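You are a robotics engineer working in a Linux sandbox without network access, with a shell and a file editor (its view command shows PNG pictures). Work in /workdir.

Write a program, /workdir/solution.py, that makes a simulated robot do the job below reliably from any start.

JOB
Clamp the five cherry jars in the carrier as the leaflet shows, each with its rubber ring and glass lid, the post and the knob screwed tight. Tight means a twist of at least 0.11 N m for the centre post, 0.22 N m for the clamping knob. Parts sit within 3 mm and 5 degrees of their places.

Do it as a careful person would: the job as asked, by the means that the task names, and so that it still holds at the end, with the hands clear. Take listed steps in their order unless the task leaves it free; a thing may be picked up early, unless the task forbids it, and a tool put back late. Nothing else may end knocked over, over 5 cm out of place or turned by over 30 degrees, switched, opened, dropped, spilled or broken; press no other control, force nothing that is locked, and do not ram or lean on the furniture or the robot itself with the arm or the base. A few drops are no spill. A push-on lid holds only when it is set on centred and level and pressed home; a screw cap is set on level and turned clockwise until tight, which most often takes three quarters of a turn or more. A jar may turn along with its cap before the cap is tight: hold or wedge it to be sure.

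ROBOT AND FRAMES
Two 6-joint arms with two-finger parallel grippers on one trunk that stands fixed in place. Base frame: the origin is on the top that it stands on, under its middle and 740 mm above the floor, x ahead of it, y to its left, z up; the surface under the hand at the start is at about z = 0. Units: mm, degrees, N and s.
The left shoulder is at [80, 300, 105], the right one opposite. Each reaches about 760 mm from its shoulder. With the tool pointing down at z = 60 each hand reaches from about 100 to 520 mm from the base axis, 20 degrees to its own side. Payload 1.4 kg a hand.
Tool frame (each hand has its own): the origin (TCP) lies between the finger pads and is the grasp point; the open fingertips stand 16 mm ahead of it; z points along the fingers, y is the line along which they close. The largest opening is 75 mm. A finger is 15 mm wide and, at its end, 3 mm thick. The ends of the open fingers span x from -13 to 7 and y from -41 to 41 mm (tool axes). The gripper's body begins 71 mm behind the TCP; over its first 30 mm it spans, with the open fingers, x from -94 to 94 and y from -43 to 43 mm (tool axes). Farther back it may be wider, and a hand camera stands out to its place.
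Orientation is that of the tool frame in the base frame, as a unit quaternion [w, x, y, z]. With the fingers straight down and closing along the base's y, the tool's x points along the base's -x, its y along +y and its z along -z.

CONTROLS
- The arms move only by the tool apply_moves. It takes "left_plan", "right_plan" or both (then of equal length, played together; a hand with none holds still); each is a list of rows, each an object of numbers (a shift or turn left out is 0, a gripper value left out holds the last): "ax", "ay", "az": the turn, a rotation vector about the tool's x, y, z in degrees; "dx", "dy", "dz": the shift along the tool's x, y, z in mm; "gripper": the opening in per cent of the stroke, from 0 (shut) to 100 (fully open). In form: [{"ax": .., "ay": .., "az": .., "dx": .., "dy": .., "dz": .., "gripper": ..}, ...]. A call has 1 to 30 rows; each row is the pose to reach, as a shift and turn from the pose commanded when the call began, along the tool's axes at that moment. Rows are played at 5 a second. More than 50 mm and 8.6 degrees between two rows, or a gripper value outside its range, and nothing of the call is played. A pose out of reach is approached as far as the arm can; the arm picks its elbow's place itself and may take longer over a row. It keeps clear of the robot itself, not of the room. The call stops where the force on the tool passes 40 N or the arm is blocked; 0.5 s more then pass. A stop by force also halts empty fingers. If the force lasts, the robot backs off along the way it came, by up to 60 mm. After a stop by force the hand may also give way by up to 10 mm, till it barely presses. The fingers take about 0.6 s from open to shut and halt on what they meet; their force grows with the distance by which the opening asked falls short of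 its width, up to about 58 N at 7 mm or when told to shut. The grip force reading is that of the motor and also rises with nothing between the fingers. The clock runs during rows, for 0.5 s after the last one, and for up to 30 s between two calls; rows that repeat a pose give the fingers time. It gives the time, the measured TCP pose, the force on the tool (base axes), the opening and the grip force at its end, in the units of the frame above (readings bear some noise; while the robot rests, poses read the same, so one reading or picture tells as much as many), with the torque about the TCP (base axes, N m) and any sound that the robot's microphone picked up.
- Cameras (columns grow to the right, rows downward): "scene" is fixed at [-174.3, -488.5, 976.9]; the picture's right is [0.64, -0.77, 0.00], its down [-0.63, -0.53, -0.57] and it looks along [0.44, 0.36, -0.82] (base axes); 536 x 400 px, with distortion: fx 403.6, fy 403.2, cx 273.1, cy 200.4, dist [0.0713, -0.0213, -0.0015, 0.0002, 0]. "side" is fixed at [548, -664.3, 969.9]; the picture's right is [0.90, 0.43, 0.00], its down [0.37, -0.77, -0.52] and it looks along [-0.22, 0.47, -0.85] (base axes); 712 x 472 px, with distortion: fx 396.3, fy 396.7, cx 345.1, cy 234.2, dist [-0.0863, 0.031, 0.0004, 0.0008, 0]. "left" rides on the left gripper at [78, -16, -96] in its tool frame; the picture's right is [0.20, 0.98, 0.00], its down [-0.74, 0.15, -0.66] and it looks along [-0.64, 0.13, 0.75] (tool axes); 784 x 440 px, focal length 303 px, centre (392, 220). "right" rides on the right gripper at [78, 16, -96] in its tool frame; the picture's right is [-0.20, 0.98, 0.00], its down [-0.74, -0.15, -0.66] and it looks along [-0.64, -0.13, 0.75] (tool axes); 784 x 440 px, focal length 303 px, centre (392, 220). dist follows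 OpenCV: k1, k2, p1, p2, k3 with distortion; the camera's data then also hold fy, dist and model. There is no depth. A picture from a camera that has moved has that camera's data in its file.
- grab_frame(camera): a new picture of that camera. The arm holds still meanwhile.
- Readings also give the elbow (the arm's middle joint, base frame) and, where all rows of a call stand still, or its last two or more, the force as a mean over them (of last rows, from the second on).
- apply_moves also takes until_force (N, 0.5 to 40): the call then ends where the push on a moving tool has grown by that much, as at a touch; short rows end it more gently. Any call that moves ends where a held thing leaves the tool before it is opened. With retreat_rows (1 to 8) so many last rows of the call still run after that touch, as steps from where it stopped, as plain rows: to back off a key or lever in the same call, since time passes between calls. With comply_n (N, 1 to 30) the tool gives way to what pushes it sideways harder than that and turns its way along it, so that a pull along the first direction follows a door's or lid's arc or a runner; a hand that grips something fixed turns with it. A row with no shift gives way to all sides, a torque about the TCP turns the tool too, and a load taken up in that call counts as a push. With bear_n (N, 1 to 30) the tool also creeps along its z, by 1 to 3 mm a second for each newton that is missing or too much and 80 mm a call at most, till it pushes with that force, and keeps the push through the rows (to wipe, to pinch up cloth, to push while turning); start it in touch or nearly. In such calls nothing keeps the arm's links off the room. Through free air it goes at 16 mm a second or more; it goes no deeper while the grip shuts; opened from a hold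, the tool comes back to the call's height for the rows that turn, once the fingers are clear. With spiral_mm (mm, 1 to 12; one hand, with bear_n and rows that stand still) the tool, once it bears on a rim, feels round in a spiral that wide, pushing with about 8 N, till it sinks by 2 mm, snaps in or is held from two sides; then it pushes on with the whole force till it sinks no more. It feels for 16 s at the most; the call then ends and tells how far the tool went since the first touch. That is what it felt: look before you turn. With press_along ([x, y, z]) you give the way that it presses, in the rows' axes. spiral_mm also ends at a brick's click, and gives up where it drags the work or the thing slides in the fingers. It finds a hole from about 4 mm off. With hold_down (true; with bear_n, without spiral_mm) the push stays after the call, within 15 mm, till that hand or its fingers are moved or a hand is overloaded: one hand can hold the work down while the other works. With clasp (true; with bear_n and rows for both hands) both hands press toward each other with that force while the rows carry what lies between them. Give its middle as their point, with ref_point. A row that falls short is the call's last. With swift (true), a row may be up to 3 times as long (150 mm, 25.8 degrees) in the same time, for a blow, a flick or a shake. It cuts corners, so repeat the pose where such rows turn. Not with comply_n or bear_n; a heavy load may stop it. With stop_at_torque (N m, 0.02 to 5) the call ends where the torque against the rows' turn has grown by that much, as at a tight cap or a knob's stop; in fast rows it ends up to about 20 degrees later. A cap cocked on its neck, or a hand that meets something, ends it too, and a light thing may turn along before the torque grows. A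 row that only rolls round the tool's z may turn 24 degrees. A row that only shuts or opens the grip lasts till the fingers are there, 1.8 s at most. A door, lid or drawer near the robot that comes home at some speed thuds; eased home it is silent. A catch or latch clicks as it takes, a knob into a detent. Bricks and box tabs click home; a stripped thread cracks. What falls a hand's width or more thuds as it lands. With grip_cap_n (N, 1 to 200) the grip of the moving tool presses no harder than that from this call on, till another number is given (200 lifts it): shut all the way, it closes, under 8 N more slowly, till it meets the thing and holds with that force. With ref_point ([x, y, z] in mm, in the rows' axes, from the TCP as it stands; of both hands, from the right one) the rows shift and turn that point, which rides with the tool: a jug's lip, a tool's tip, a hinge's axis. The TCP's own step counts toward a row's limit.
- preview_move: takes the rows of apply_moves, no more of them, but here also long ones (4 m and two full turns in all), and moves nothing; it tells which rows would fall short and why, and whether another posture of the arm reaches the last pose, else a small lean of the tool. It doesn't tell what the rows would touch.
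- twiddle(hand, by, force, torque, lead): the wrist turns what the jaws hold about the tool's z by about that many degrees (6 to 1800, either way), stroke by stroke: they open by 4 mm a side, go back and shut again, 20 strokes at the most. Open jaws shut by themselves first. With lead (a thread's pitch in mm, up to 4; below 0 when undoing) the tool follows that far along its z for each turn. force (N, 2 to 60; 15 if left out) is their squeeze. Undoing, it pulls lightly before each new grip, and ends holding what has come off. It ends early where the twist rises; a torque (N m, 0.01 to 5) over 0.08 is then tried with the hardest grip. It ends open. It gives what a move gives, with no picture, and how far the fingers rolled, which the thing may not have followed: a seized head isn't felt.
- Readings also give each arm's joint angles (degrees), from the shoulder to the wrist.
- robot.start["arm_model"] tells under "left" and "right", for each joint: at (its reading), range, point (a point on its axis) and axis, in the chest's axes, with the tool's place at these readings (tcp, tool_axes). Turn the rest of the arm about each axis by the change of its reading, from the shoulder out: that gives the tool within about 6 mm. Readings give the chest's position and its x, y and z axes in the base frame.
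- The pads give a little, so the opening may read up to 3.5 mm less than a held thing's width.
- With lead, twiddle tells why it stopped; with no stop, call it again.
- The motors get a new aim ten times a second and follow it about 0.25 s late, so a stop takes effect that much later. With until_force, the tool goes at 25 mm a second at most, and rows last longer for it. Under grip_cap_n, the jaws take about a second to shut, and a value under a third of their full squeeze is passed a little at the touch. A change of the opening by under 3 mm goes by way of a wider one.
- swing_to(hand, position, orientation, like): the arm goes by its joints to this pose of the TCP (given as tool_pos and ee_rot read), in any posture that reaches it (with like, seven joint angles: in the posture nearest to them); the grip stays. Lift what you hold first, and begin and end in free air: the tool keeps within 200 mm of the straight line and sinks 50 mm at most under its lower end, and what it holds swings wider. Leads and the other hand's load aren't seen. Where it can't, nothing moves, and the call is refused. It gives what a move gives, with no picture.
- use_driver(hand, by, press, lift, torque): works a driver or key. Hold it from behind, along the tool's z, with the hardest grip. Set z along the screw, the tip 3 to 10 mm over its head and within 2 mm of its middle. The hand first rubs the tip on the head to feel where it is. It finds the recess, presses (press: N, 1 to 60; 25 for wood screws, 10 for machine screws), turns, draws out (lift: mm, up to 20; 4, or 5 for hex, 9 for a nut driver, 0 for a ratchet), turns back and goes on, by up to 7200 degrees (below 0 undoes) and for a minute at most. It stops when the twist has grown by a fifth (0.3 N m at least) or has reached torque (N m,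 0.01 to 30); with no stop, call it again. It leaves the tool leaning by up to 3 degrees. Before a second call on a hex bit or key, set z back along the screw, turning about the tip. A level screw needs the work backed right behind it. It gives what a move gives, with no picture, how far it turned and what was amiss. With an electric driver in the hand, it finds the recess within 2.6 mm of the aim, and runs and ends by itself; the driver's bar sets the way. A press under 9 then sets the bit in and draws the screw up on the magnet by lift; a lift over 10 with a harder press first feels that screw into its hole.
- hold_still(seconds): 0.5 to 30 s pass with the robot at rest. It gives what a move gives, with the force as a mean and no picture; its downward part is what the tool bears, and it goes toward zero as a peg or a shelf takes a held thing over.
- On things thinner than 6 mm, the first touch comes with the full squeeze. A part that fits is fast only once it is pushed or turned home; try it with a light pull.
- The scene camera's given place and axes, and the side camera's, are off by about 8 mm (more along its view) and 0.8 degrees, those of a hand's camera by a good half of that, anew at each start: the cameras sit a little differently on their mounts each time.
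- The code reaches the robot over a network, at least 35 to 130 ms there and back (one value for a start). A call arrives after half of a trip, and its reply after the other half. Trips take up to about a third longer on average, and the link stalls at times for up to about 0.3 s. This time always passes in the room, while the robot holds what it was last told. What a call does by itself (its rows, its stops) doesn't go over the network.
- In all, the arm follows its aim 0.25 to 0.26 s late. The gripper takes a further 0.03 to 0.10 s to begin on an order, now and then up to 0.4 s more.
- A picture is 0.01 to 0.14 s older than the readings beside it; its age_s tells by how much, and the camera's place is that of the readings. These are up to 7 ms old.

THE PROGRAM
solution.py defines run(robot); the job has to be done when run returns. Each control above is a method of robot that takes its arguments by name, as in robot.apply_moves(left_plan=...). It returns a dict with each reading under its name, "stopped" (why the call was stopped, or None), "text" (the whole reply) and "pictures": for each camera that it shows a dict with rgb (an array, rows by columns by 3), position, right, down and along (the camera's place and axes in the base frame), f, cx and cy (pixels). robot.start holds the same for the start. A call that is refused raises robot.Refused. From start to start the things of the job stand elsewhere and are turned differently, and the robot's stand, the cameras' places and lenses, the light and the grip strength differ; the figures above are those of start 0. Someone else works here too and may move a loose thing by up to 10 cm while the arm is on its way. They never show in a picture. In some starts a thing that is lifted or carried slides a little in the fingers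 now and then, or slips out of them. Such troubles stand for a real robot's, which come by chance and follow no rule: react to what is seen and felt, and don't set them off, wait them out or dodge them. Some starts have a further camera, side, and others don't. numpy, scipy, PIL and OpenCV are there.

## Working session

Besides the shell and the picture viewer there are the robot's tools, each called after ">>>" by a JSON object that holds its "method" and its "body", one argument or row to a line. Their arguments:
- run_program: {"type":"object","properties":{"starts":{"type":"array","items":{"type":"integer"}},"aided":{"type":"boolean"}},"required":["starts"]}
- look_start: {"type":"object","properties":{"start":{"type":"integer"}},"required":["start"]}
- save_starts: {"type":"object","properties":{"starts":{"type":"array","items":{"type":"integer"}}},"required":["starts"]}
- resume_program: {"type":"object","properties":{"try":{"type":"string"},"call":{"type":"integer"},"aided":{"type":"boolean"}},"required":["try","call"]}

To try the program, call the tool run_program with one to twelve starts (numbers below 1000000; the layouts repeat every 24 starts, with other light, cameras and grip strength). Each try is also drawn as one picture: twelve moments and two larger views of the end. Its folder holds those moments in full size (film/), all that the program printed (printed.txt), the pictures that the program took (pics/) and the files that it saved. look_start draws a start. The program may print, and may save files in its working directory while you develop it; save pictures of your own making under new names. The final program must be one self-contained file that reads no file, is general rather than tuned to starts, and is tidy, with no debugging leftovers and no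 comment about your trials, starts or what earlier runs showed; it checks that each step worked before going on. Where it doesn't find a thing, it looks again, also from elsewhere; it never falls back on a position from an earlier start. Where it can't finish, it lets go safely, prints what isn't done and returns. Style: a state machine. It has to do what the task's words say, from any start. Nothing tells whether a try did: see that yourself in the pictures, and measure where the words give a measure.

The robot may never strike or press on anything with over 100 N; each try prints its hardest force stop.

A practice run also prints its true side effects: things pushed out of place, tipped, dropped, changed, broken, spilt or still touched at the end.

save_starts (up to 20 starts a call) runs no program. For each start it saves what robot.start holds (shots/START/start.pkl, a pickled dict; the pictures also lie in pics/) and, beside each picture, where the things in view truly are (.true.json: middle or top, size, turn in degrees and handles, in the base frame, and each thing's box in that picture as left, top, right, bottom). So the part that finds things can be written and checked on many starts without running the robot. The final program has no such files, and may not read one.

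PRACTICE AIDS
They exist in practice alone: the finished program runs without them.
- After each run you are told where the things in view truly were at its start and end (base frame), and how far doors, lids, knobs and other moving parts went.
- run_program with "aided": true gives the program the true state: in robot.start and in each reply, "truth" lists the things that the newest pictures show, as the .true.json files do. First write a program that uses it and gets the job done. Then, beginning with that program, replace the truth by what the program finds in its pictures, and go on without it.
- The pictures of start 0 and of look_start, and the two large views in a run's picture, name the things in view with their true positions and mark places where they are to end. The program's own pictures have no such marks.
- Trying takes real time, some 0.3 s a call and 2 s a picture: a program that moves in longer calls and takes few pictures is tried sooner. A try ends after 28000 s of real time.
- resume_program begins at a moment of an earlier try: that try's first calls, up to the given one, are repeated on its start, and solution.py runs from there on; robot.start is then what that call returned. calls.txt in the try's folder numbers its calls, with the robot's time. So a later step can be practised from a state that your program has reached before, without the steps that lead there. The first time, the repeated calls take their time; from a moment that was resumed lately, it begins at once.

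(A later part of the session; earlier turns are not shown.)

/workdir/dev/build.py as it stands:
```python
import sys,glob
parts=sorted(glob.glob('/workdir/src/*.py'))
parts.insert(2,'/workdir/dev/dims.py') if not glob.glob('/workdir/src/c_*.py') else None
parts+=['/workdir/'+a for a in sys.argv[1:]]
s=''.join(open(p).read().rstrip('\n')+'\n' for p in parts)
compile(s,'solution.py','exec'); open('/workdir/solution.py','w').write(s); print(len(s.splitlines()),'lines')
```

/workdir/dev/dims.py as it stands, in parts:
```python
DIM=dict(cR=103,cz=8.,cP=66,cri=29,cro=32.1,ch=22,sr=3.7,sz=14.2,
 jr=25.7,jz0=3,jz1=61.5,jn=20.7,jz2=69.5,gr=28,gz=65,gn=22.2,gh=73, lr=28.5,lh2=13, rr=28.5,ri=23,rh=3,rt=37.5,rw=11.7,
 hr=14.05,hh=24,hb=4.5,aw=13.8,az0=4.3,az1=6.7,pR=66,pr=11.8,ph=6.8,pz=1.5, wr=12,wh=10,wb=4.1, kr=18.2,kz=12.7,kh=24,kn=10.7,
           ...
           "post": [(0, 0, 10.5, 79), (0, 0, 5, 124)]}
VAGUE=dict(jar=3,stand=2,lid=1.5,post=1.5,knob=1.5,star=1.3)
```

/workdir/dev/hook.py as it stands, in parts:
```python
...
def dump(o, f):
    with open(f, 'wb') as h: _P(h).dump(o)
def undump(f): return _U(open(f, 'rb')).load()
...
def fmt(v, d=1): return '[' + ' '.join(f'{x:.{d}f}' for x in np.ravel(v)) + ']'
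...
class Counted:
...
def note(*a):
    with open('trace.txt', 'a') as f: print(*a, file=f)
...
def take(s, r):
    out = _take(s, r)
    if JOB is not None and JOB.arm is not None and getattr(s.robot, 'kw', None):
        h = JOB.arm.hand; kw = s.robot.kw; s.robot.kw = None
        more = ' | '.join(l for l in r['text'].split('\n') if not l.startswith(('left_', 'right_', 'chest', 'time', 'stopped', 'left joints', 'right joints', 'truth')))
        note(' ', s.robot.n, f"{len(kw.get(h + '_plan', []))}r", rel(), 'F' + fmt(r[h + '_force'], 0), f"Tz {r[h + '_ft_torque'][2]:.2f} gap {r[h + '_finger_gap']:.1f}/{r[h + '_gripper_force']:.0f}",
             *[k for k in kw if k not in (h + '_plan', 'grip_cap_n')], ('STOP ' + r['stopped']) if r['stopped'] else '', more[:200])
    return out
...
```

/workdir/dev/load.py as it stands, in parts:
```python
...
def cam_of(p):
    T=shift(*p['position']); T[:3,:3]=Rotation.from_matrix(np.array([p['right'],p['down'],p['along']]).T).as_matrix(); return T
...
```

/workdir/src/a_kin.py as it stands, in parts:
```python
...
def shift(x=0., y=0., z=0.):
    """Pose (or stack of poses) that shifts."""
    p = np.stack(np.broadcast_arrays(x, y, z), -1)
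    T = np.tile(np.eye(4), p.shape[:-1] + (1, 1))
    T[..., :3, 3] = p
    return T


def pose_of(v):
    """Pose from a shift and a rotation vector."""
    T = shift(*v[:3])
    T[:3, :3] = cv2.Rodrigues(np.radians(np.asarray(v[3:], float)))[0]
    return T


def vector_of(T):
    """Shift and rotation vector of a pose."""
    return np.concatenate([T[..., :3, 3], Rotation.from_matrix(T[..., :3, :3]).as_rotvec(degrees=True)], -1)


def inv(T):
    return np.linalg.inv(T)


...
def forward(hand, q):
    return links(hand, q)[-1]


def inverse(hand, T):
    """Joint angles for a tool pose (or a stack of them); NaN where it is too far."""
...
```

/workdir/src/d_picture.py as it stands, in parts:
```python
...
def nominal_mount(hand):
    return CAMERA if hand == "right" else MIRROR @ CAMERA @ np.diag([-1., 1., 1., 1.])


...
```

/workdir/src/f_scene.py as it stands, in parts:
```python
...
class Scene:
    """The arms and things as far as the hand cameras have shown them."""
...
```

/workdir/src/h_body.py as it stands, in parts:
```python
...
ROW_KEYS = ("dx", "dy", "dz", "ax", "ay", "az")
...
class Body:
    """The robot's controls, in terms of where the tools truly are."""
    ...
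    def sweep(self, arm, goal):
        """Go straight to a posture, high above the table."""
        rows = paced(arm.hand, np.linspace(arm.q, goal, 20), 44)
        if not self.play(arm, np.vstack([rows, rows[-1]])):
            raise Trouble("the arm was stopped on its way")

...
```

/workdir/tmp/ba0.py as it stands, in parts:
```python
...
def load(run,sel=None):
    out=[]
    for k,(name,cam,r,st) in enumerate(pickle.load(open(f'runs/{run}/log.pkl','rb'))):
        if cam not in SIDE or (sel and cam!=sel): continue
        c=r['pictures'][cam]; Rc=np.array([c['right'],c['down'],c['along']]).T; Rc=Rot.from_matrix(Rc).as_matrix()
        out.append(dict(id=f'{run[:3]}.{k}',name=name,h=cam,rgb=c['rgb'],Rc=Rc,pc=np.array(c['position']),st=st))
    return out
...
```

View /workdir/tmp/a.png

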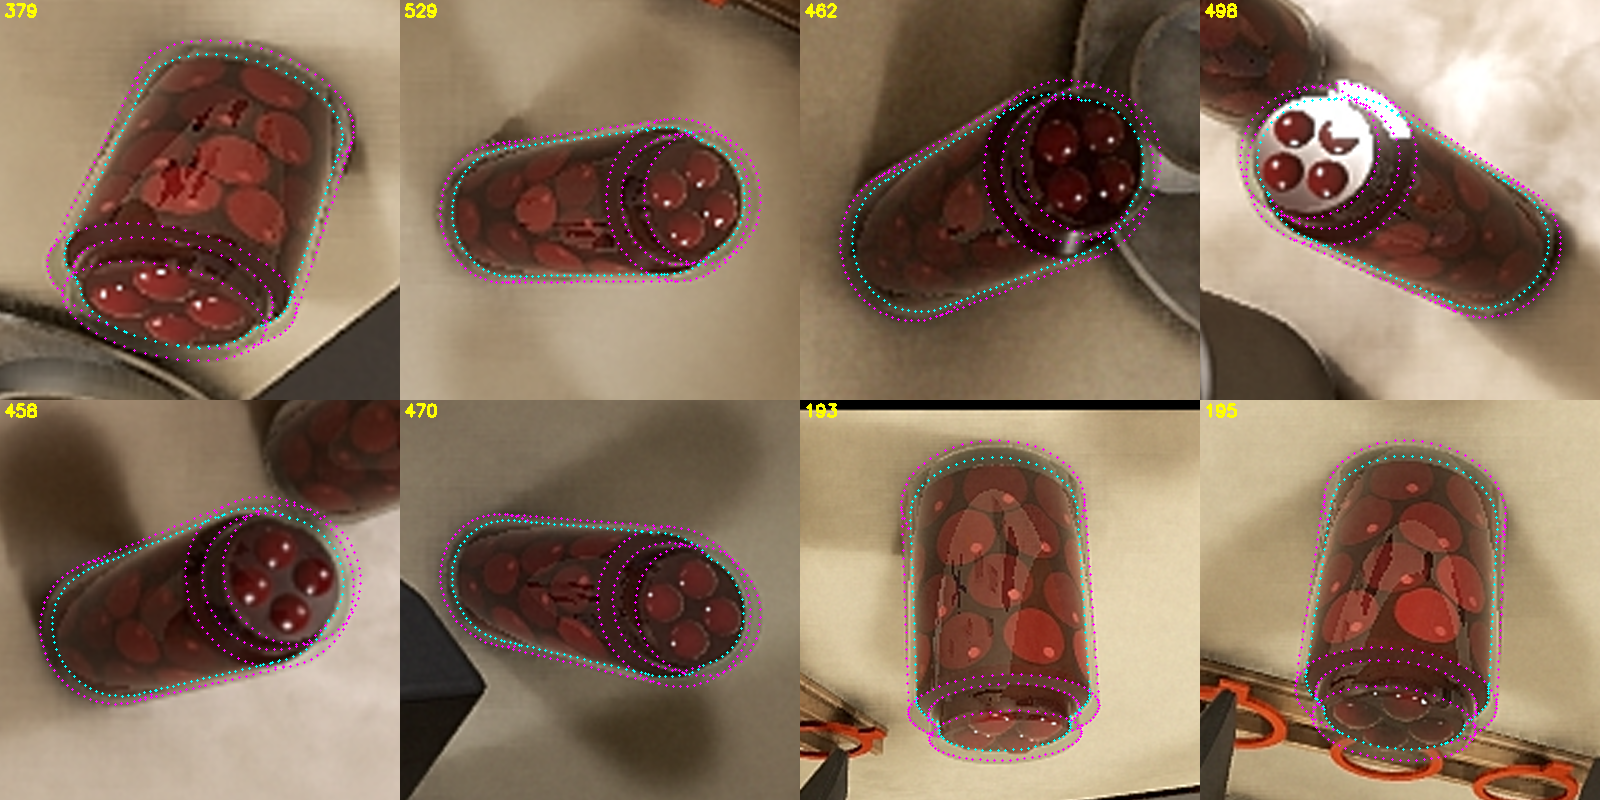

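```bash
cd /workdir && sed -i 's/jr=25.7,jz0=3,jz1=61.5,jn=20.7,jz2=69.5,gr=28,gz=65,gn=22.2,gh=73,/jr=25.6,jz0=4,jz1=61.2,jn=19.5,jz2=70,gr=28,gz=65,gn=22.4,gh=72.5,/; s/VAGUE=dict(jar=3/VAGUE=dict(jar=2/' dev/dims.py && cat > tmp/f1.py <<'E'
exec(open('dev/load.py').read())
def read(r,h):
    T=shift(*r[h+'_tool_pos']); T[:3,:3]=Rotation.from_quat(np.roll(r[h+'_ee_rot'],-1)).as_matrix(); return T
def series(run,h):
    log=pickle.load(open(run+'/log.pkl','rb')); cmd=None; out=[]; last=None
    for n,k,kw,r in log:
        if k!='apply_moves': continue
        if h+'_plan' in kw and last is not None:
            if cmd is None: cmd=read(last,h)
            rows=kw[h+'_plan']; c0=cmd; cmd=cmd@pose_of([rows[-1][x] for x in ROW_KEYS])
            out.append((n,inverse(h,c0),inverse(h,cmd),inverse(h,read(last,h)),inverse(h,read(r,h)),len(rows),r['stopped'],r[h+'_force']))
        last=r
    return out
if __name__=='__main__':
  S=series('runs/013_start33','left'); np.set_printoptions(precision=2)
  for n,c0,c1,m0,m1,k,st,F in S:
    if 245<=n<=254 or 274<=n<=290 or 308<=n<=322: print(n,k,'dcmd',fmt(m1*0+c1-c0,2),'miss',fmt((m1-m0)-(c1-c0),2),'e',fmt(c1-m1,2))
E
python tmp/f1.py
```

```text
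245 6 dcmd [-16.69 1.10 6.92 -8.64 -0.63 -1.58] miss [-0.27 0.02 0.13 0.07 -0.02 -0.32] e [0.09 -0.15 -0.39 -0.02 -0.14 -0.08]
247 4 dcmd [0.01 0.58 3.92 -4.76 0.16 0.04] miss [0.16 0.20 -0.33 0.29 -0.11 0.01] e [-0.07 -0.35 -0.06 -0.30 -0.03 -0.09]
248 3 dcmd [-0.15 -0.11 0.27 -0.40 0.12 0.07] miss [0.07 -0.02 0.21 -0.31 -0.09 -0.16] e [-0.13 -0.33 -0.27 0.01 0.06 0.07]
249 3 dcmd [-0.07 0.02 -0.21 0.32 0.09 0.16] miss [-0.00 0.19 -0.41 0.15 0.02 0.24] e [-0.13 -0.52 0.14 -0.14 0.04 -0.17]
250 3 dcmd [-0.00 -0.18 0.40 -0.15 -0.02 -0.24] miss [-0.11 -0.02 0.15 0.00 -0.08 0.14] e [-0.02 -0.50 -0.00 -0.14 0.11 -0.32]
252 3 dcmd [0.10 0.01 0.68 -0.83 0.08 -0.12] miss [0.08 -0.10 0.12 -0.07 0.02 0.18] e [-0.10 -0.40 -0.12 -0.07 0.09 -0.49]
253 5 dcmd [-0.06 0.56 0.85 -1.41 -0.01 -0.22] miss [0.09 -0.23 -0.16 0.38 0.01 0.12] e [-0.20 -0.17 0.04 -0.45 0.08 -0.61]
254 5 dcmd [-0.02 0.75 2.12 -2.87 -0.00 -0.02] miss [-0.02 0.14 0.01 -0.00 0.06 -0.02] e [-0.18 -0.31 0.03 -0.45 0.03 -0.60]
274 6 dcmd [-12.56 7.32 -2.24 -6.89 1.71 -12.78] miss [-0.11 -0.16 0.16 0.05 -0.30 -0.10] e [0.16 0.19 -0.28 0.28 1.52 -0.01]
276 4 dcmd [0.31 0.30 4.41 -4.59 0.27 0.15] miss [-0.03 -0.01 -0.10 0.17 -0.23 -0.11] e [0.20 0.20 -0.18 0.11 1.75 0.10]
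277 3 dcmd [-0.00 0.19 -0.13 -0.15 0.21 0.09] miss [0.20 0.23 -0.09 0.09 0.24 -0.04] e [-0.01 -0.04 -0.09 0.03 1.50 0.14]
278 3 dcmd [-0.20 -0.24 0.09 -0.08 -0.26 0.04] miss [-0.02 0.42 -0.58 0.23 0.21 0.14] e [0.02 -0.46 0.49 -0.21 1.29 0.01]
279 3 dcmd [0.01 -0.41 0.58 -0.23 -0.22 -0.14] miss [0.11 -0.07 0.33 -0.09 0.17 0.10] e [-0.09 -0.38 0.16 -0.12 1.12 -0.10]
281 3 dcmd [0.07 -0.21 -0.12 0.10 -0.09 0.06] miss [0.04 0.26 -0.47 0.19 0.09 -0.08] e [-0.13 -0.64 0.63 -0.31 1.03 -0.02]
282 3 dcmd [-0.11 -0.03 0.20 -0.16 -0.09 -0.02] miss [0.01 0.07 -0.12 0.13 0.04 0.02] e [-0.13 -0.71 0.75 -0.44 0.99 -0.04]
284 3 dcmd [0.08 -0.25 0.38 -0.16 -0.07 0.08] miss [-0.00 0.13 0.03 0.03 0.11 -0.08] e [-0.13 -0.85 0.72 -0.47 0.88 0.04]
285 3 dcmd [-0.11 -0.01 -0.12 -0.10 -0.07 -0.02] miss [-0.12 -0.26 0.21 -0.05 -0.28 0.18] e [-0.02 -0.59 0.51 -0.42 1.16 -0.14]
286 3 dcmd [0.11 0.26 -0.21 0.06 0.27 -0.18] miss [0.10 -0.19 -0.09 -0.05 0.00 0.20] e [-0.11 -0.40 0.60 -0.36 1.16 -0.34]
287 3 dcmd [-0.11 0.19 0.08 0.06 -0.01 -0.20] miss [-0.15 -0.14 0.12 -0.19 -0.20 0.11] e [0.04 -0.26 0.48 -0.17 1.36 -0.45]
289 4 dcmd [0.07 0.07 0.93 -0.72 0.23 -0.04] miss [0.07 0.07 -0.11 0.27 -0.25 -0.19] e [-0.03 -0.33 0.60 -0.44 1.61 -0.26]
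290 5 dcmd [-0.12 0.23 1.04 -1.56 0.23 0.04] miss [0.09 -0.20 0.29 0.07 0.24 0.01] e [-0.13 -0.13 0.30 -0.51 1.37 -0.27]
308 9 dcmd [-8.96 7.89 -8.07 -2.87 2.22 -35.93] miss [0.25 0.13 0.09 0.60 -0.09 0.41] e [-0.12 -0.29 0.22 0.02 1.35 -0.52]
310 4 dcmd [-0.49 0.97 3.27 -4.68 0.02 -0.36] miss [0.17 0.16 -0.36 0.60 -0.03 0.04] e [-0.29 -0.45 0.58 -0.59 1.37 -0.56]
311 3 dcmd [-0.18 -0.02 0.19 -0.61 -0.01 -0.05] miss [-0.15 0.11 -0.02 -0.04 0.07 0.01] e [-0.14 -0.57 0.60 -0.54 1.30 -0.57]
312 3 dcmd [0.16 -0.12 0.03 0.05 -0.07 0.00] miss [-0.02 0.13 -0.06 -0.01 0.08 0.07] e [-0.12 -0.69 0.66 -0.53 1.22 -0.64]
314 3 dcmd [0.10 -0.23 0.20 -0.03 -0.10 0.10] miss [-0.01 -0.34 0.37 -0.29 0.01 -0.44] e [-0.11 -0.35 0.29 -0.24 1.21 -0.19]
315 3 dcmd [-0.10 0.46 -0.47 0.20 -0.06 0.23] miss [-0.07 -0.29 0.20 -0.20 0.12 -0.17] e [-0.04 -0.06 0.10 -0.04 1.09 -0.03]
316 3 dcmd [0.07 0.29 -0.19 0.21 -0.12 0.17] miss [0.03 0.22 -0.04 -0.09 0.05 0.21] e [-0.08 -0.29 0.14 0.05 1.05 -0.23]
317 3 dcmd [-0.03 -0.23 0.04 0.10 -0.05 -0.21] miss [0.11 0.12 0.08 -0.20 0.11 0.12] e [-0.19 -0.40 0.06 0.25 0.94 -0.36]
319 3 dcmd [0.08 -0.33 0.17 0.14 -0.14 -0.05] miss [-0.03 0.18 -0.19 0.04 0.14 0.11] e [-0.16 -0.59 0.26 0.21 0.80 -0.46]
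320 3 dcmd [-0.01 -0.04 -0.03 0.01 -0.14 -0.12] miss [-0.10 -0.33 -0.02 0.30 -0.22 -0.41] e [-0.06 -0.26 0.28 -0.09 1.02 -0.06]
321 3 dcmd [0.09 0.33 0.02 -0.29 0.22 0.40] miss [-0.00 -0.13 0.01 0.11 -0.21 0.11] e [-0.06 -0.13 0.27 -0.19 1.23 -0.16]
322 3 dcmd [-0.00 0.13 -0.01 -0.10 0.21 -0.11] miss [0.18 0.04 0.10 0.02 0.09 0.13] e [-0.24 -0.17 0.17 -0.21 1.14 -0.30]
```

```bash
cd /workdir && cat > tmp/f2.py <<'E'
exec(open('tmp/f1.py').read().split('if __name__')[0])
log=pickle.load(open('runs/013_start33/log.pkl','rb')); h='left'
print(log[250][1],log[250][3].keys(), log[250][3]['text'][:300])
D=[]
for i,(n,k,kw,r) in enumerate(log):
    if k=='grab_frame' and kw['camera']==h and n>230:
        sc,_,s,_=undump(f'runs/013_start33/look{n:04d}.pkl'); q=inverse(h,cam_of(s)@inv(nominal_mount(h))); q0=inverse(h,read(log[i-1][3],h)); D.append(q-q0)
print(np.std(D,0)*100,np.mean(D,0)*100)
S=[s for s in series('runs/013_start33','left') if s[0]>230 and not s[6]]
miss=np.array([(m1-m0)-(c1-c0) for n,c0,c1,m0,m1,k,st,F in S]); dc=np.array([c1-c0 for n,c0,c1,m0,m1,k,st,F in S]); dm=dc+miss
small=np.abs(dc).max(1)<1
print('n',small.sum(),'sd miss',miss[small].std(0)*100,'large',miss[~small].std(0)*100)
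print('autocorr',[round(np.corrcoef(miss[1:,j][small[1:]],miss[:-1,j][small[1:]])[0,1],2) for j in range(6)])
for j in range(6):
    i=np.flatnonzero(small); i=i[i>1]; A=np.c_[dc[i,j],miss[i-1,j],miss[i-2,j],np.sign(dm[i-1,j]),np.sign(dc[i,j]),np.ones(len(i))]; w=np.linalg.lstsq(A,miss[i,j],rcond=None)[0]; print(j,fmt(w,2),'res %.2f'%(miss[i,j]-A@w).std())
print(np.corrcoef(miss[small].T)*10)
for n,k,kw,r in log[276:281]: print(n,r.get('left_tool_pos'),r.get('left_joint angles'),r['time'] if 'time' in r else '')
E
python tmp/f2.py
```

```text
grab_frame dict_keys(['stopped', 'text', 'taken', 'truth']) taken
[ 7.29  7.25 10.42  7.49  4.27  8.94] [ -2.33  13.68 -15.64  -2.9    1.14  -4.72]
n 69 sd miss [10.69 21.97 33.83 30.84 13.44 16.38] large [ 23.61 544.14 364.6  500.08  31.25  25.42]
autocorr [np.float64(-0.16), np.float64(-0.01), np.float64(0.17), np.float64(0.06), np.float64(-0.1), np.float64(0.09)]
0 [-0.05 -0.24 -0.19 -0.00 -0.01 -0.01] res 0.10
1 [-0.35 -0.00 -0.02 -0.01 -0.00 0.01] res 0.20
2 [-0.09 0.05 -0.03 -0.04 0.05 0.04] res 0.32
3 [-0.43 -0.01 0.01 0.06 0.07 -0.07] res 0.29
4 [-0.45 -0.15 -0.18 -0.03 -0.01 0.00] res 0.12
5 [-0.41 -0.39 -0.16 0.00 -0.04 -0.02] res 0.15
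[[10.    0.28 -0.81  1.82  4.82  1.95]
 [ 0.28 10.   -5.51  1.04  1.9   2.02]
 [-0.81 -5.51 10.   -7.16 -1.51 -1.57]
 [ 1.82  1.04 -7.16 10.    1.65  2.1 ]
 [ 4.82  1.9  -1.51  1.65 10.    2.55]
 [ 1.95  2.02 -1.57  2.1   2.55 10.  ]]
277 [398.9, 56.8, 82.5] [25.5, 30.4, 0.0, 78.0, 71.5, 79.5, 96.9] 469.0
278 [399.2, 55.0, 83.4] [25.8, 30.5, 0.0, 77.6, 71.5, 79.6, 96.8] 470.2
279 [397.5, 56.9, 82.6] [25.7, 30.1, 0.0, 78.5, 71.3, 79.6, 96.8] 471.5
280 None None 
281 [399.2, 56.9, 84.9] [25.6, 30.1, 0.0, 77.9, 71.5, 79.6, 96.8] 473.2
```

```bash
cd /workdir && cat > dev/x.py <<'E'
def run(robot):
    r=Counted(robot); sc=Scene(); b=Body(r,sc); arm=sc.arms['right']; h='right'
    b.sweep(arm,np.array([10,20,80,78,0,20.]))
    def go(tag,rows,**k):
        p0=forward(h,arm.q); q0=arm.q.copy(); t0=b.reply['time']
        rep=b.take(r.apply_moves(right_plan=rows,**k)); d=vector_of(inv(p0)@forward(h,arm.q))
        note(tag,fmt(d[:3],2),fmt(arm.q-q0,2),fmt(rep['right_force']),'%.1f'%(rep['time']-t0),rep['stopped'] or '')
    for i in range(8): go('zero1',[{'dx':0.}])
    for i in range(8): go('zero5',[{'dx':0.}]*5)
    for i in range(3): go('zero25',[{'dx':0.}]*25)
    for i in range(4):
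        q0=arm.q.copy(); b.take(r.hold_still(seconds=2)); note('still',fmt(arm.q-q0,2))
    for s in (1,-1,1):
        for i in range(8): go(f'x{.5*s}',[{'dx':.5*s}])
    for s in (1,-1,1):
        for i in range(6): go(f'y{.5*s}',[{'dy':.5*s}]*2)
    for i in range(6):
        go('down',[{'dz':float(z)} for z in (2,4,6,6)]); go('up',[{'dz':-float(z)} for z in (2,4,6,6)])
    for i in range(6):
        go('down1',[{'dz':6.}]); go('up1',[{'dz':-6.}])
    pickle.dump(r.log,open('log.pkl','wb'))
E
python dev/build.py dev/hook.py dev/x.py
```

```text
1824 lines
```

>>> {"method": "run_program", "body": {
  "starts": [33],
  "aided": true
}}

```text
start 33: the program ran to its end; ended at 115 s after 90 calls; force stops 0; side effects: none; picture: runs/014_start33/film.png
truly, at the start (base frame, mm): jar carrier middle [325.0, 50.0, 11.0], turned -90.0 degrees; cherry jar middle [126.0, 168.0, 38.0], turned -33.0 degrees; rubber ring middle [467.0, 485.0, 18.0], turned -175.0 degrees; glass lid middle [288.0, -297.0, 7.0], turned 110.0 degrees; cherry jar middle [145.0, 6.0, 38.0], turned -73.0 degrees; rubber ring middle [474.0, 406.0, 18.0], turned -175.0 degrees; glass lid middle [240.0, -129.0, 7.0], turned -31.0 degrees; cherry jar middle [299.0, 470.0, 38.0], turned 126.0 degrees; rubber ring middle [480.0, 326.0, 18.0], turned -175.0 degrees; glass lid middle [255.0, -416.0, 7.0], turned -123.0 degrees; cherry jar middle [239.0, 221.0, 38.0], turned 130.0 degrees; rubber ring middle [487.0, 246.0, 18.0], turned -175.0 degrees; glass lid middle [363.0, -190.0, 7.0], turned -112.0 degrees; cherry jar middle [385.0, 255.0, 38.0], turned -19.0 degrees; rubber ring middle [493.0, 166.0, 18.0], turned -175.0 degrees; glass lid middle [530.0, -406.0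, 7.0], turned 82.0 degrees
truly, at the end (base frame, mm): jar carrier middle [325.0, 50.0, 11.0], turned -90.0 degrees; cherry jar middle [126.0, 168.0, 38.0], turned -33.0 degrees; rubber ring middle [467.0, 485.0, 18.0], turned -175.0 degrees; glass lid middle [288.0, -297.0, 7.0], turned 110.0 degrees; cherry jar middle [145.0, 6.0, 38.0], turned -73.0 degrees; rubber ring middle [474.0, 406.0, 18.0], turned -175.0 degrees; glass lid middle [240.0, -129.0, 7.0], turned -31.0 degrees; cherry jar middle [299.0, 470.0, 38.0], turned 126.0 degrees; rubber ring middle [480.0, 326.0, 18.0], turned -175.0 degrees; glass lid middle [255.0, -416.0, 7.0], turned -123.0 degrees; cherry jar middle [239.0, 221.0, 38.0], turned 130.0 degrees; rubber ring middle [487.0, 246.0, 18.0], turned -175.0 degrees; glass lid middle [363.0, -190.0, 7.0], turned -112.0 degrees; cherry jar middle [385.0, 255.0, 38.0], turned -19.0 degrees; rubber ring middle [493.0, 166.0, 18.0], turned -175.0 degrees; glass lid middle [530.0, -406.0, 7.0], turned 82.0 degrees
```

```bash
cd /workdir && cat runs/014_start33/trace.txt; python -c "
import pickle; l=pickle.load(open('runs/014_start33/log.pkl','rb')); print(l[5][3]['text'][:900]); print([k for k in l[5][3]])"
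```

```text
zero1 [0.00 0.00 0.00] [0.00 0.00 0.00 0.00 0.00 0.00] [2.4 -0.4 0.6] 0.8 
zero1 [0.10 -0.02 -0.00] [0.00 -0.02 0.03 -0.01 0.00 0.00] [2.6 1.1 0.4] 0.9 
zero1 [-0.02 -0.10 -0.00] [-0.02 -0.00 0.01 -0.00 -0.00 -0.02] [2.6 1.0 1.4] 0.8 
zero1 [0.00 -0.00 0.00] [0.00 0.00 0.00 0.00 0.00 0.00] [2.9 0.7 0.7] 0.9 
zero1 [0.00 -0.00 0.00] [0.00 0.00 0.00 0.00 0.00 0.00] [1.6 0.1 1.2] 0.8 
zero1 [0.10 -0.02 -0.00] [0.00 -0.02 0.03 -0.01 0.00 0.00] [1.7 0.0 1.0] 0.8 
zero1 [0.00 0.00 0.00] [0.00 0.00 0.00 0.00 0.00 0.00] [2.2 -0.4 0.3] 0.9 
zero1 [0.00 0.00 0.00] [0.00 0.00 0.00 0.00 0.00 0.00] [2.3 -0.2 0.5] 0.8 
zero5 [0.00 0.00 0.00] [0.00 0.00 0.00 0.00 0.00 0.00] [2.0 -0.1 0.3] 1.6 
zero5 [-0.00 0.00 -0.10] [0.00 0.00 -0.02 0.02 0.00 0.00] [1.7 0.5 1.0] 1.7 
zero5 [0.00 0.00 0.00] [0.00 0.00 0.00 0.00 0.00 0.00] [1.3 -0.4 -0.2] 1.6 
zero5 [0.10 -0.02 -0.00] [0.00 -0.02 0.03 -0.01 0.00 0.00] [0.8 0.6 0.6] 1.7 
zero5 [-0.00 0.00 0.00] [0.00 0.00 0.00 0.00 0.00 0.00] [1.2 0.0 0.9] 1.6 
zero5 [-0.00 0.00 0.00] [0.00 0.00 0.00 0.00 0.00 0.00] [0.5 -0.3 1.4] 1.6 
zero5 [-0.00 0.00 0.00] [0.00 0.00 0.00 0.00 0.00 0.00] [1.3 0.0 0.1] 1.7 
zero5 [-0.00 0.00 -0.10] [0.00 0.00 -0.02 0.02 0.00 0.00] [1.0 0.5 -0.4] 1.6 
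zero25 [0.00 0.00 0.00] [0.01 -0.11 0.13 -0.13 0.03 0.01] [1.2 0.0 -0.1] 5.6 
zero25 [-0.00 0.00 -0.10] [0.00 0.00 -0.02 0.02 0.00 0.00] [0.4 -0.4 0.2] 5.7 
zero25 [-0.02 -0.10 -0.00] [-0.02 -0.00 0.01 -0.00 -0.00 -0.02] [0.8 -0.4 0.5] 5.6 
still [0.00 0.00 -0.02 0.02 0.00 0.00]
still [0.00 0.00 0.00 0.00 0.00 0.00]
still [0.00 0.00 0.00 0.00 0.00 0.00]
still [-0.00 0.02 -0.03 0.01 -0.00 -0.00]
x0.5 [0.00 0.00 0.00] [0.00 0.00 0.00 0.00 0.00 0.00] [-0.7 -0.2 -0.7] 0.8 
x0.5 [0.72 -0.13 0.98] [0.01 -0.07 0.34 -0.16 -0.03 0.01] [3.0 0.4 1.5] 0.9 
x0.5 [0.10 -0.02 -0.00] [0.00 -0.02 0.03 -0.01 0.00 0.00] [3.3 1.0 0.7] 0.8 
x0.5 [-0.07 -0.39 -0.10] [-0.06 -0.02 -0.00 0.02 -0.00 -0.06] [1.4 0.8 0.2] 0.8 
x0.5 [0.71 0.08 -0.42] [0.06 -0.26 0.24 -0.09 0.03 0.06] [2.4 0.0 2.3] 0.9 
x0.5 [0.56 0.42 -0.71] [0.09 -0.09 -0.04 0.13 0.00 0.09] [4.5 0.2 1.0] 0.8 
x0.5 [-0.32 -0.66 -0.10] [-0.11 -0.10 0.09 -0.11 0.03 0.00] [1.6 0.6 -0.4] 0.8 
x0.5 [1.20 -0.21 0.46] [0.02 -0.06 0.23 0.05 -0.06 -0.10] [2.7 0.3 1.4] 0.9 
x-0.5 [0.10 -0.02 -0.00] [0.00 -0.14 0.17 -0.14 0.03 0.12] [2.1 -0.3 0.5] 0.8 
x-0.5 [-0.00 0.00 0.00] [0.00 0.00 0.00 0.00 0.00 0.00] [3.6 0.3 0.2] 0.8 
x-0.5 [-0.26 -0.36 0.20] [-0.07 0.03 0.01 -0.04 -0.00 -0.07] [-1.9 0.1 -0.9] 0.9 
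x-0.5 [-1.40 0.25 -0.76] [-0.03 0.23 -0.50 0.17 0.03 -0.03] [-2.1 -0.5 -1.7] 0.8 
x-0.5 [0.00 0.00 0.00] [0.00 0.00 0.00 0.00 0.00 0.00] [-1.6 -0.3 -1.6] 0.8 
x-0.5 [-1.17 0.91 -0.25] [0.04 0.20 -0.35 0.01 -0.08 0.04] [-2.0 -0.9 -0.9] 0.9 
x-0.5 [0.00 0.00 0.00] [0.00 0.00 0.00 0.00 0.00 0.00] [-3.5 -0.8 -0.6] 0.8 
x-0.5 [-1.14 -0.21 0.33] [-0.10 0.23 -0.24 0.01 -0.00 0.01] [-2.8 -0.7 -0.2] 0.9 
x0.5 [-0.10 0.02 0.00] [-0.00 0.02 -0.03 0.01 -0.00 -0.00] [-2.5 0.7 -0.6] 0.8 
x0.5 [0.00 0.00 0.00] [0.00 0.00 0.00 0.00 0.00 0.00] [-1.9 -0.8 -1.5] 0.8 
x0.5 [1.17 -0.41 0.76] [0.04 -0.04 0.27 0.02 0.05 -0.08] [2.1 1.0 1.7] 0.9 
x0.5 [0.10 -0.02 -0.00] [0.00 -0.02 0.03 -0.01 0.00 0.00] [2.1 1.0 0.5] 0.8 
x0.5 [0.99 -0.06 -0.53] [0.04 -0.22 0.19 0.04 0.00 0.04] [2.7 0.1 0.3] 0.8 
x0.5 [1.17 0.20 0.77] [0.08 -0.14 0.39 -0.14 -0.03 0.08] [2.9 0.3 1.1] 0.9 
x0.5 [0.00 0.00 0.00] [0.00 0.00 0.00 0.00 0.00 0.00] [2.3 0.7 1.1] 0.8 
x0.5 [0.71 -0.52 -0.43] [-0.05 -0.20 0.18 0.02 0.00 0.06] [3.4 0.1 0.8] 0.9 
y0.5 [0.16 0.38 -0.10] [0.08 0.00 -0.03 0.02 0.00 -0.04] [1.0 0.5 0.3] 1.0 
y0.5 [-0.04 0.41 -0.19] [0.06 0.04 -0.10 0.06 0.00 0.06] [3.0 0.5 0.9] 1.0 
y0.5 [0.10 -0.02 -0.00] [0.00 -0.02 0.03 -0.01 0.00 0.00] [1.6 -0.5 0.1] 1.1 
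y0.5 [0.61 1.11 0.40] [0.19 -0.05 0.16 -0.11 0.01 0.30] [2.4 -0.1 0.9] 1.0 
y0.5 [0.00 -0.00 0.00] [0.00 0.00 0.00 0.00 0.00 0.00] [2.1 0.0 0.6] 1.0 
y0.5 [0.07 0.39 0.10] [0.06 0.02 0.00 -0.02 0.00 0.06] [0.9 0.1 0.4] 1.1 
y-0.5 [-0.51 -0.52 -0.39] [-0.12 0.07 -0.18 0.11 -0.00 -0.00] [-0.6 0.0 -1.3] 1.0 
y-0.5 [0.00 0.00 0.00] [0.00 0.00 0.00 0.00 0.00 0.00] [-0.6 0.1 -0.4] 1.1 
y-0.5 [-0.00 0.00 -0.10] [0.00 0.00 -0.02 0.02 0.00 0.00] [-0.1 0.3 -0.8] 1.0 
y-0.5 [-0.28 -1.07 0.29] [-0.19 -0.03 0.11 -0.08 -0.00 -0.07] [1.8 -0.3 1.2] 1.0 
y-0.5 [0.13 0.18 -0.20] [0.03 -0.01 -0.03 0.04 0.00 0.03] [0.6 -0.5 0.0] 1.0 
y-0.5 [0.00 -0.00 0.00] [0.00 0.00 0.00 0.00 0.00 0.00] [0.9 0.8 -0.9] 1.1 
y0.5 [-0.00 0.00 -0.10] [0.00 0.00 -0.02 0.02 0.00 0.00] [0.3 0.1 -0.4] 1.0 
y0.5 [0.14 0.18 0.30] [0.05 -0.01 0.08 -0.07 -0.00 -0.07] [2.5 0.4 0.5] 1.1 
y0.5 [-1.33 0.75 -1.36] [0.08 0.04 -0.42 0.05 0.09 0.08] [-3.3 0.4 -2.0] 1.0 
y0.5 [0.96 0.13 0.67] [0.06 0.02 0.17 0.04 -0.06 -0.06] [0.1 -0.7 -0.2] 1.0 
y0.5 [0.00 0.00 0.00] [0.00 0.00 0.00 0.00 0.00 0.00] [0.3 0.9 0.2] 1.1 
y0.5 [-0.20 0.65 -0.29] [0.10 -0.01 -0.07 -0.03 0.03 0.10] [-1.3 -1.3 -0.1] 1.0 
down [-0.29 0.32 4.92] [0.02 0.18 0.89 -0.96 -0.03 0.02] [-0.1 0.4 0.9] 1.4 
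up [-0.52 0.63 -3.78] [0.09 -0.03 -0.85 0.66 0.06 0.09] [-0.4 0.4 -1.0] 1.5 
down [0.86 -1.30 4.96] [-0.21 -0.00 1.19 -0.86 -0.10 0.02] [1.5 1.5 1.4] 1.4 
up [-0.76 1.09 -4.97] [0.11 0.04 -1.22 0.93 -0.05 -0.01] [-0.2 -0.3 -0.7] 1.4 
down [1.53 -0.42 5.35] [0.10 0.01 1.27 -0.88 0.13 -0.02] [2.1 0.7 0.4] 1.5 
up [-1.18 0.54 -5.77] [-0.04 -0.05 -1.29 0.95 -0.13 -0.04] [0.1 -0.3 -0.9] 1.4 
down [1.12 -0.34 4.76] [0.05 -0.15 1.31 -1.02 0.08 0.05] [1.9 0.0 1.4] 1.4 
up [-0.96 -0.11 -4.18] [-0.12 0.07 -1.07 0.85 -0.08 -0.00] [-0.6 -0.1 -1.5] 1.5 
down [1.02 -0.33 4.77] [0.03 -0.02 1.15 -0.88 0.05 0.03] [1.9 1.6 0.7] 1.4 
up [-0.79 0.99 -5.37] [0.09 0.04 -1.31 1.02 -0.05 -0.02] [-1.0 -1.2 -0.8] 1.5 
down [1.28 -0.79 5.95] [0.00 0.01 1.39 -1.01 0.13 0.12] [2.2 -1.1 1.2] 1.4 
up [-1.35 0.68 -5.66] [-0.03 -0.01 -1.33 0.95 -0.13 -0.03] [-0.2 0.4 -0.7] 1.4 
down1 [1.02 0.18 5.27] [0.12 0.03 1.20 -0.97 0.05 0.00] [2.4 -0.5 0.5] 0.9 
up1 [-0.99 -0.19 -5.08] [-0.12 -0.03 -1.15 0.93 -0.05 -0.00] [-1.9 -0.8 -1.0] 0.8 
down1 [-0.08 -0.74 4.39] [-0.09 0.07 0.92 -0.85 0.08 0.03] [-0.2 -0.1 0.9] 0.8 
up1 [0.09 0.22 -5.00] [0.00 -0.12 -0.99 0.97 -0.08 0.00] [-1.9 -0.7 -1.0] 0.9 
down1 [1.18 -0.67 5.36] [-0.02 0.02 1.25 -0.91 0.02 -0.02] [2.8 0.4 0.9] 0.8 
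up1 [0.11 0.73 -4.40] [0.15 -0.15 -0.83 0.76 0.06 0.04] [0.8 0.7 -0.9] 0.9 
down1 [-0.05 0.08 4.30] [-0.00 0.11 0.84 -0.85 -0.03 -0.00] [1.9 0.2 1.4] 0.8 
up1 [-0.83 0.29 -5.98] [-0.01 -0.12 -1.25 1.01 -0.02 -0.01] [-1.8 -1.1 0.1] 0.8 
down1 [1.00 -0.13 5.97] [0.05 0.10 1.27 -1.01 0.02 0.05] [2.2 0.3 1.2] 0.9 
up1 [-0.99 0.42 -5.07] [-0.00 -0.08 -1.10 0.82 -0.02 -0.00] [-2.1 -1.3 -1.9] 0.8 
down1 [0.62 -0.97 5.17] [-0.10 0.12 1.06 -0.82 0.01 -0.10] [2.2 0.7 1.1] 0.8 
up1 [-0.64 0.15 -5.28] [-0.05 -0.08 -1.13 0.96 -0.05 0.07] [-1.9 0.4 -1.3] 0.9 
time: 5.6
left_tool_pos: [399.2, 298.4, 127.1]
left_ee_rot: [0.004, -0.002, 1.0, 0.001]
left_force: [-0.2, 0.1, 0.9]
left_mean force: [0.07, 0.03, 0.14]
left_ft_torque: [-0.04, 0.03, -0.01]
left_finger_gap: 75.0
left_gripper_force: 0.0
left_joint angles: [0.3, 24.7, 0.0, 73.8, 81.1, 90.1, 0.5]
left_elbow: [191.1, 299.0, 344.7]
right_tool_pos: [380.5, -226.9, 127.1]
right_ee_rot: [0.014, 0.084, 0.996, 0.005]
right_force: [1.6, 0.1, 1.2]
right_mean force: [1.88, 0.3, 0.41]
right_ft_torque: [-0.01, 0.0, 0.02]
right_finger_gap: 75.0
right_gripper_force: 0.0
right_joint angles: [10.2, 20.1, 0.0, 80.2, 78.0, 89.9, 19.8]
right_elbow: [168.9, -280.0, 353.0]
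right joints allow a turn about the tool's z of: [100.0, -140.0]
chest position: [0.1, 0.1, 105.0]
chest axes: [[1.0, 0.0, 0.0], [0.0, 1.0, 0.0], [0.0, 0.0, 1.0]]
['stopped', 'text', 'time', 'left_tool_pos', 'left_ee_rot', 'left_force', 'left_mean force', 'left_ft_torque', 'left_finger_gap', 'left_gripper_force', 'left_joint angles', 'left_elbow', 'right_tool_pos', 'right_ee_rot', 'right_force', 'right_mean force', 'right_ft_torque', 'right_finger_gap', 'right_gripper_force', 'right_joint angles', 'right_elbow', "right joints allow a turn about the tool's z of", 'chest position', 'chest axes', 'truth']
```

```bash
cd /workdir && ls runs/013_start33/film | tail -5; python - <<'E'
import cv2,numpy as np
im=cv2.imread('runs/013_start33/film.png'); print(im.shape); cv2.imwrite('tmp/a.png',cv2.resize(im[600:,:],None,fx=1.25,fy=1.25,interpolation=cv2.INTER_CUBIC))
E
```

```text
07_267s.png
08_332s.png
09_442s.png
10_547s.png
11_647s.png
(1000, 1280, 3)
```

View /workdir/tmp/a.png

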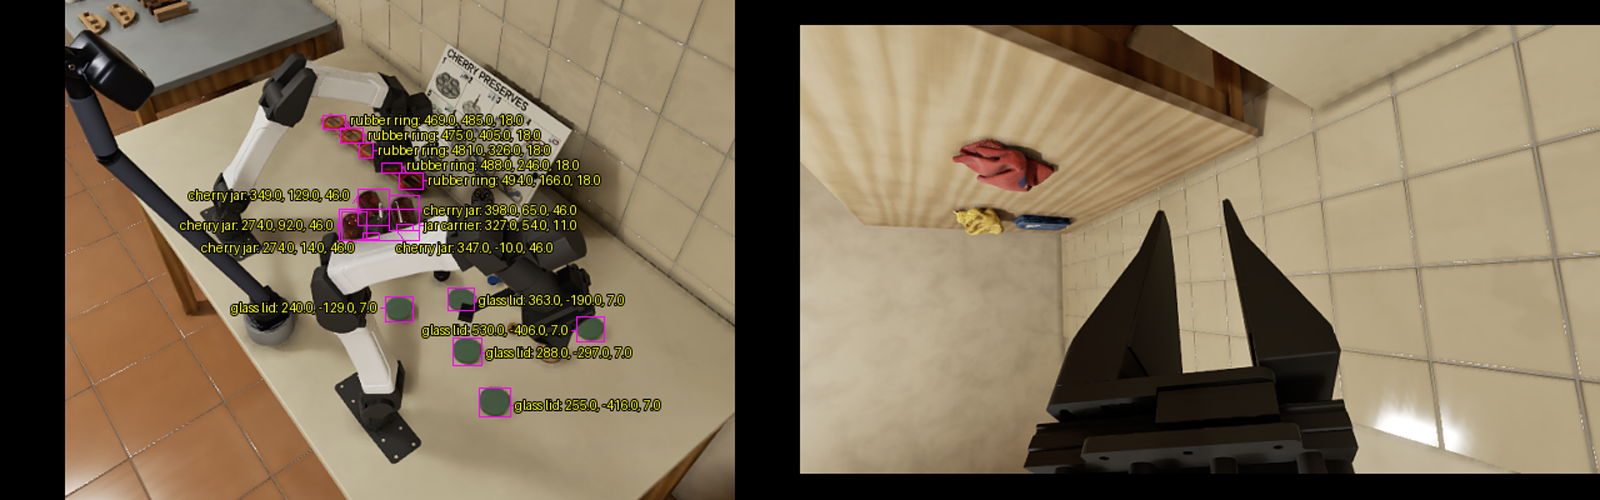

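```bash
cd /workdir; ls; ls src dev tmp | head -100; wc -l src/* dev/*.py; cat dev/build.py
```

```text
dev
pics
runs
shots
solution.py
src
start0
tmp
dev:
ba.py
base0.py
bot0.py
build.py
dims.py
e1.py
geo.py
hook.py
kin.py
load.py
show.py
vis0.py
viz.py
x.py
x1.py
x2.py

src:
a_kin.py
b_solids.py
d_picture.py
e_belief.py
f_scene.py
g_room.py
h_body.py
i_grasp.py
j_job.py

tmp:
a.png
b.png
b1.py
b2.py
b3.py
ba0.py
ba1.py
ba2.pkl
ba2.py
ba3.pkl
ba3.py
c.png
c1.py
cams24.pkl
col0.py
d1.py
dim.pkl
e1.py
e1_0.pkl
e1_1.pkl
e2.py
e3.py
e4.py
err.py
f1.py
f2.py
fing.pkl
fing.py
g1.py
j1.py
j2.py
j3.py
kin0.py
l1.py
leaf.py
m1.py
m2.py
m3.py
mean_left.png
mean_right.png
o0
o0.txt
o1
o1.txt
p1.py
p2.py
plan1.py
s1.py
scene24.pkl
scene27.pkl
scene28.pkl
scene29.pkl
scene30.pkl
scene33.pkl
scene37.pkl
scene38.pkl
scene40.pkl
scene42.pkl
scene44.pkl
scene46.pkl
sheet.py
sheet0.png
sheet1.png
sheet2.png
sheet3.png
sv.py
sv2.py
sv3.py
sv_24.pkl
sv_27.pkl
   167 src/a_kin.py
    94 src/b_solids.py
   273 src/d_picture.py
   166 src/e_belief.py
   293 src/f_scene.py
   175 src/g_room.py
   100 src/h_body.py
   161 src/i_grasp.py
   248 src/j_job.py
   122 dev/ba.py
    39 dev/base0.py
    56 dev/bot0.py
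     6 dev/build.py
    34 dev/dims.py
    71 dev/e1.py
    80 dev/geo.py
    92 dev/hook.py
    48 dev/kin.py
    25 dev/load.py
    19 dev/show.py
    36 dev/vis0.py
    20 dev/viz.py
    21 dev/x.py
    29 dev/x1.py
    37 dev/x2.py
  2412 total
import sys,glob
parts=sorted(glob.glob('/workdir/src/*.py'))
parts.insert(2,'/workdir/dev/dims.py') if not glob.glob('/workdir/src/c_*.py') else None
parts+=['/workdir/'+a for a in sys.argv[1:]]
s=''.join(open(p).read().rstrip('\n')+'\n' for p in parts)
compile(s,'solution.py','exec'); open('/workdir/solution.py','w').write(s); print(len(s.splitlines()),'lines')
```

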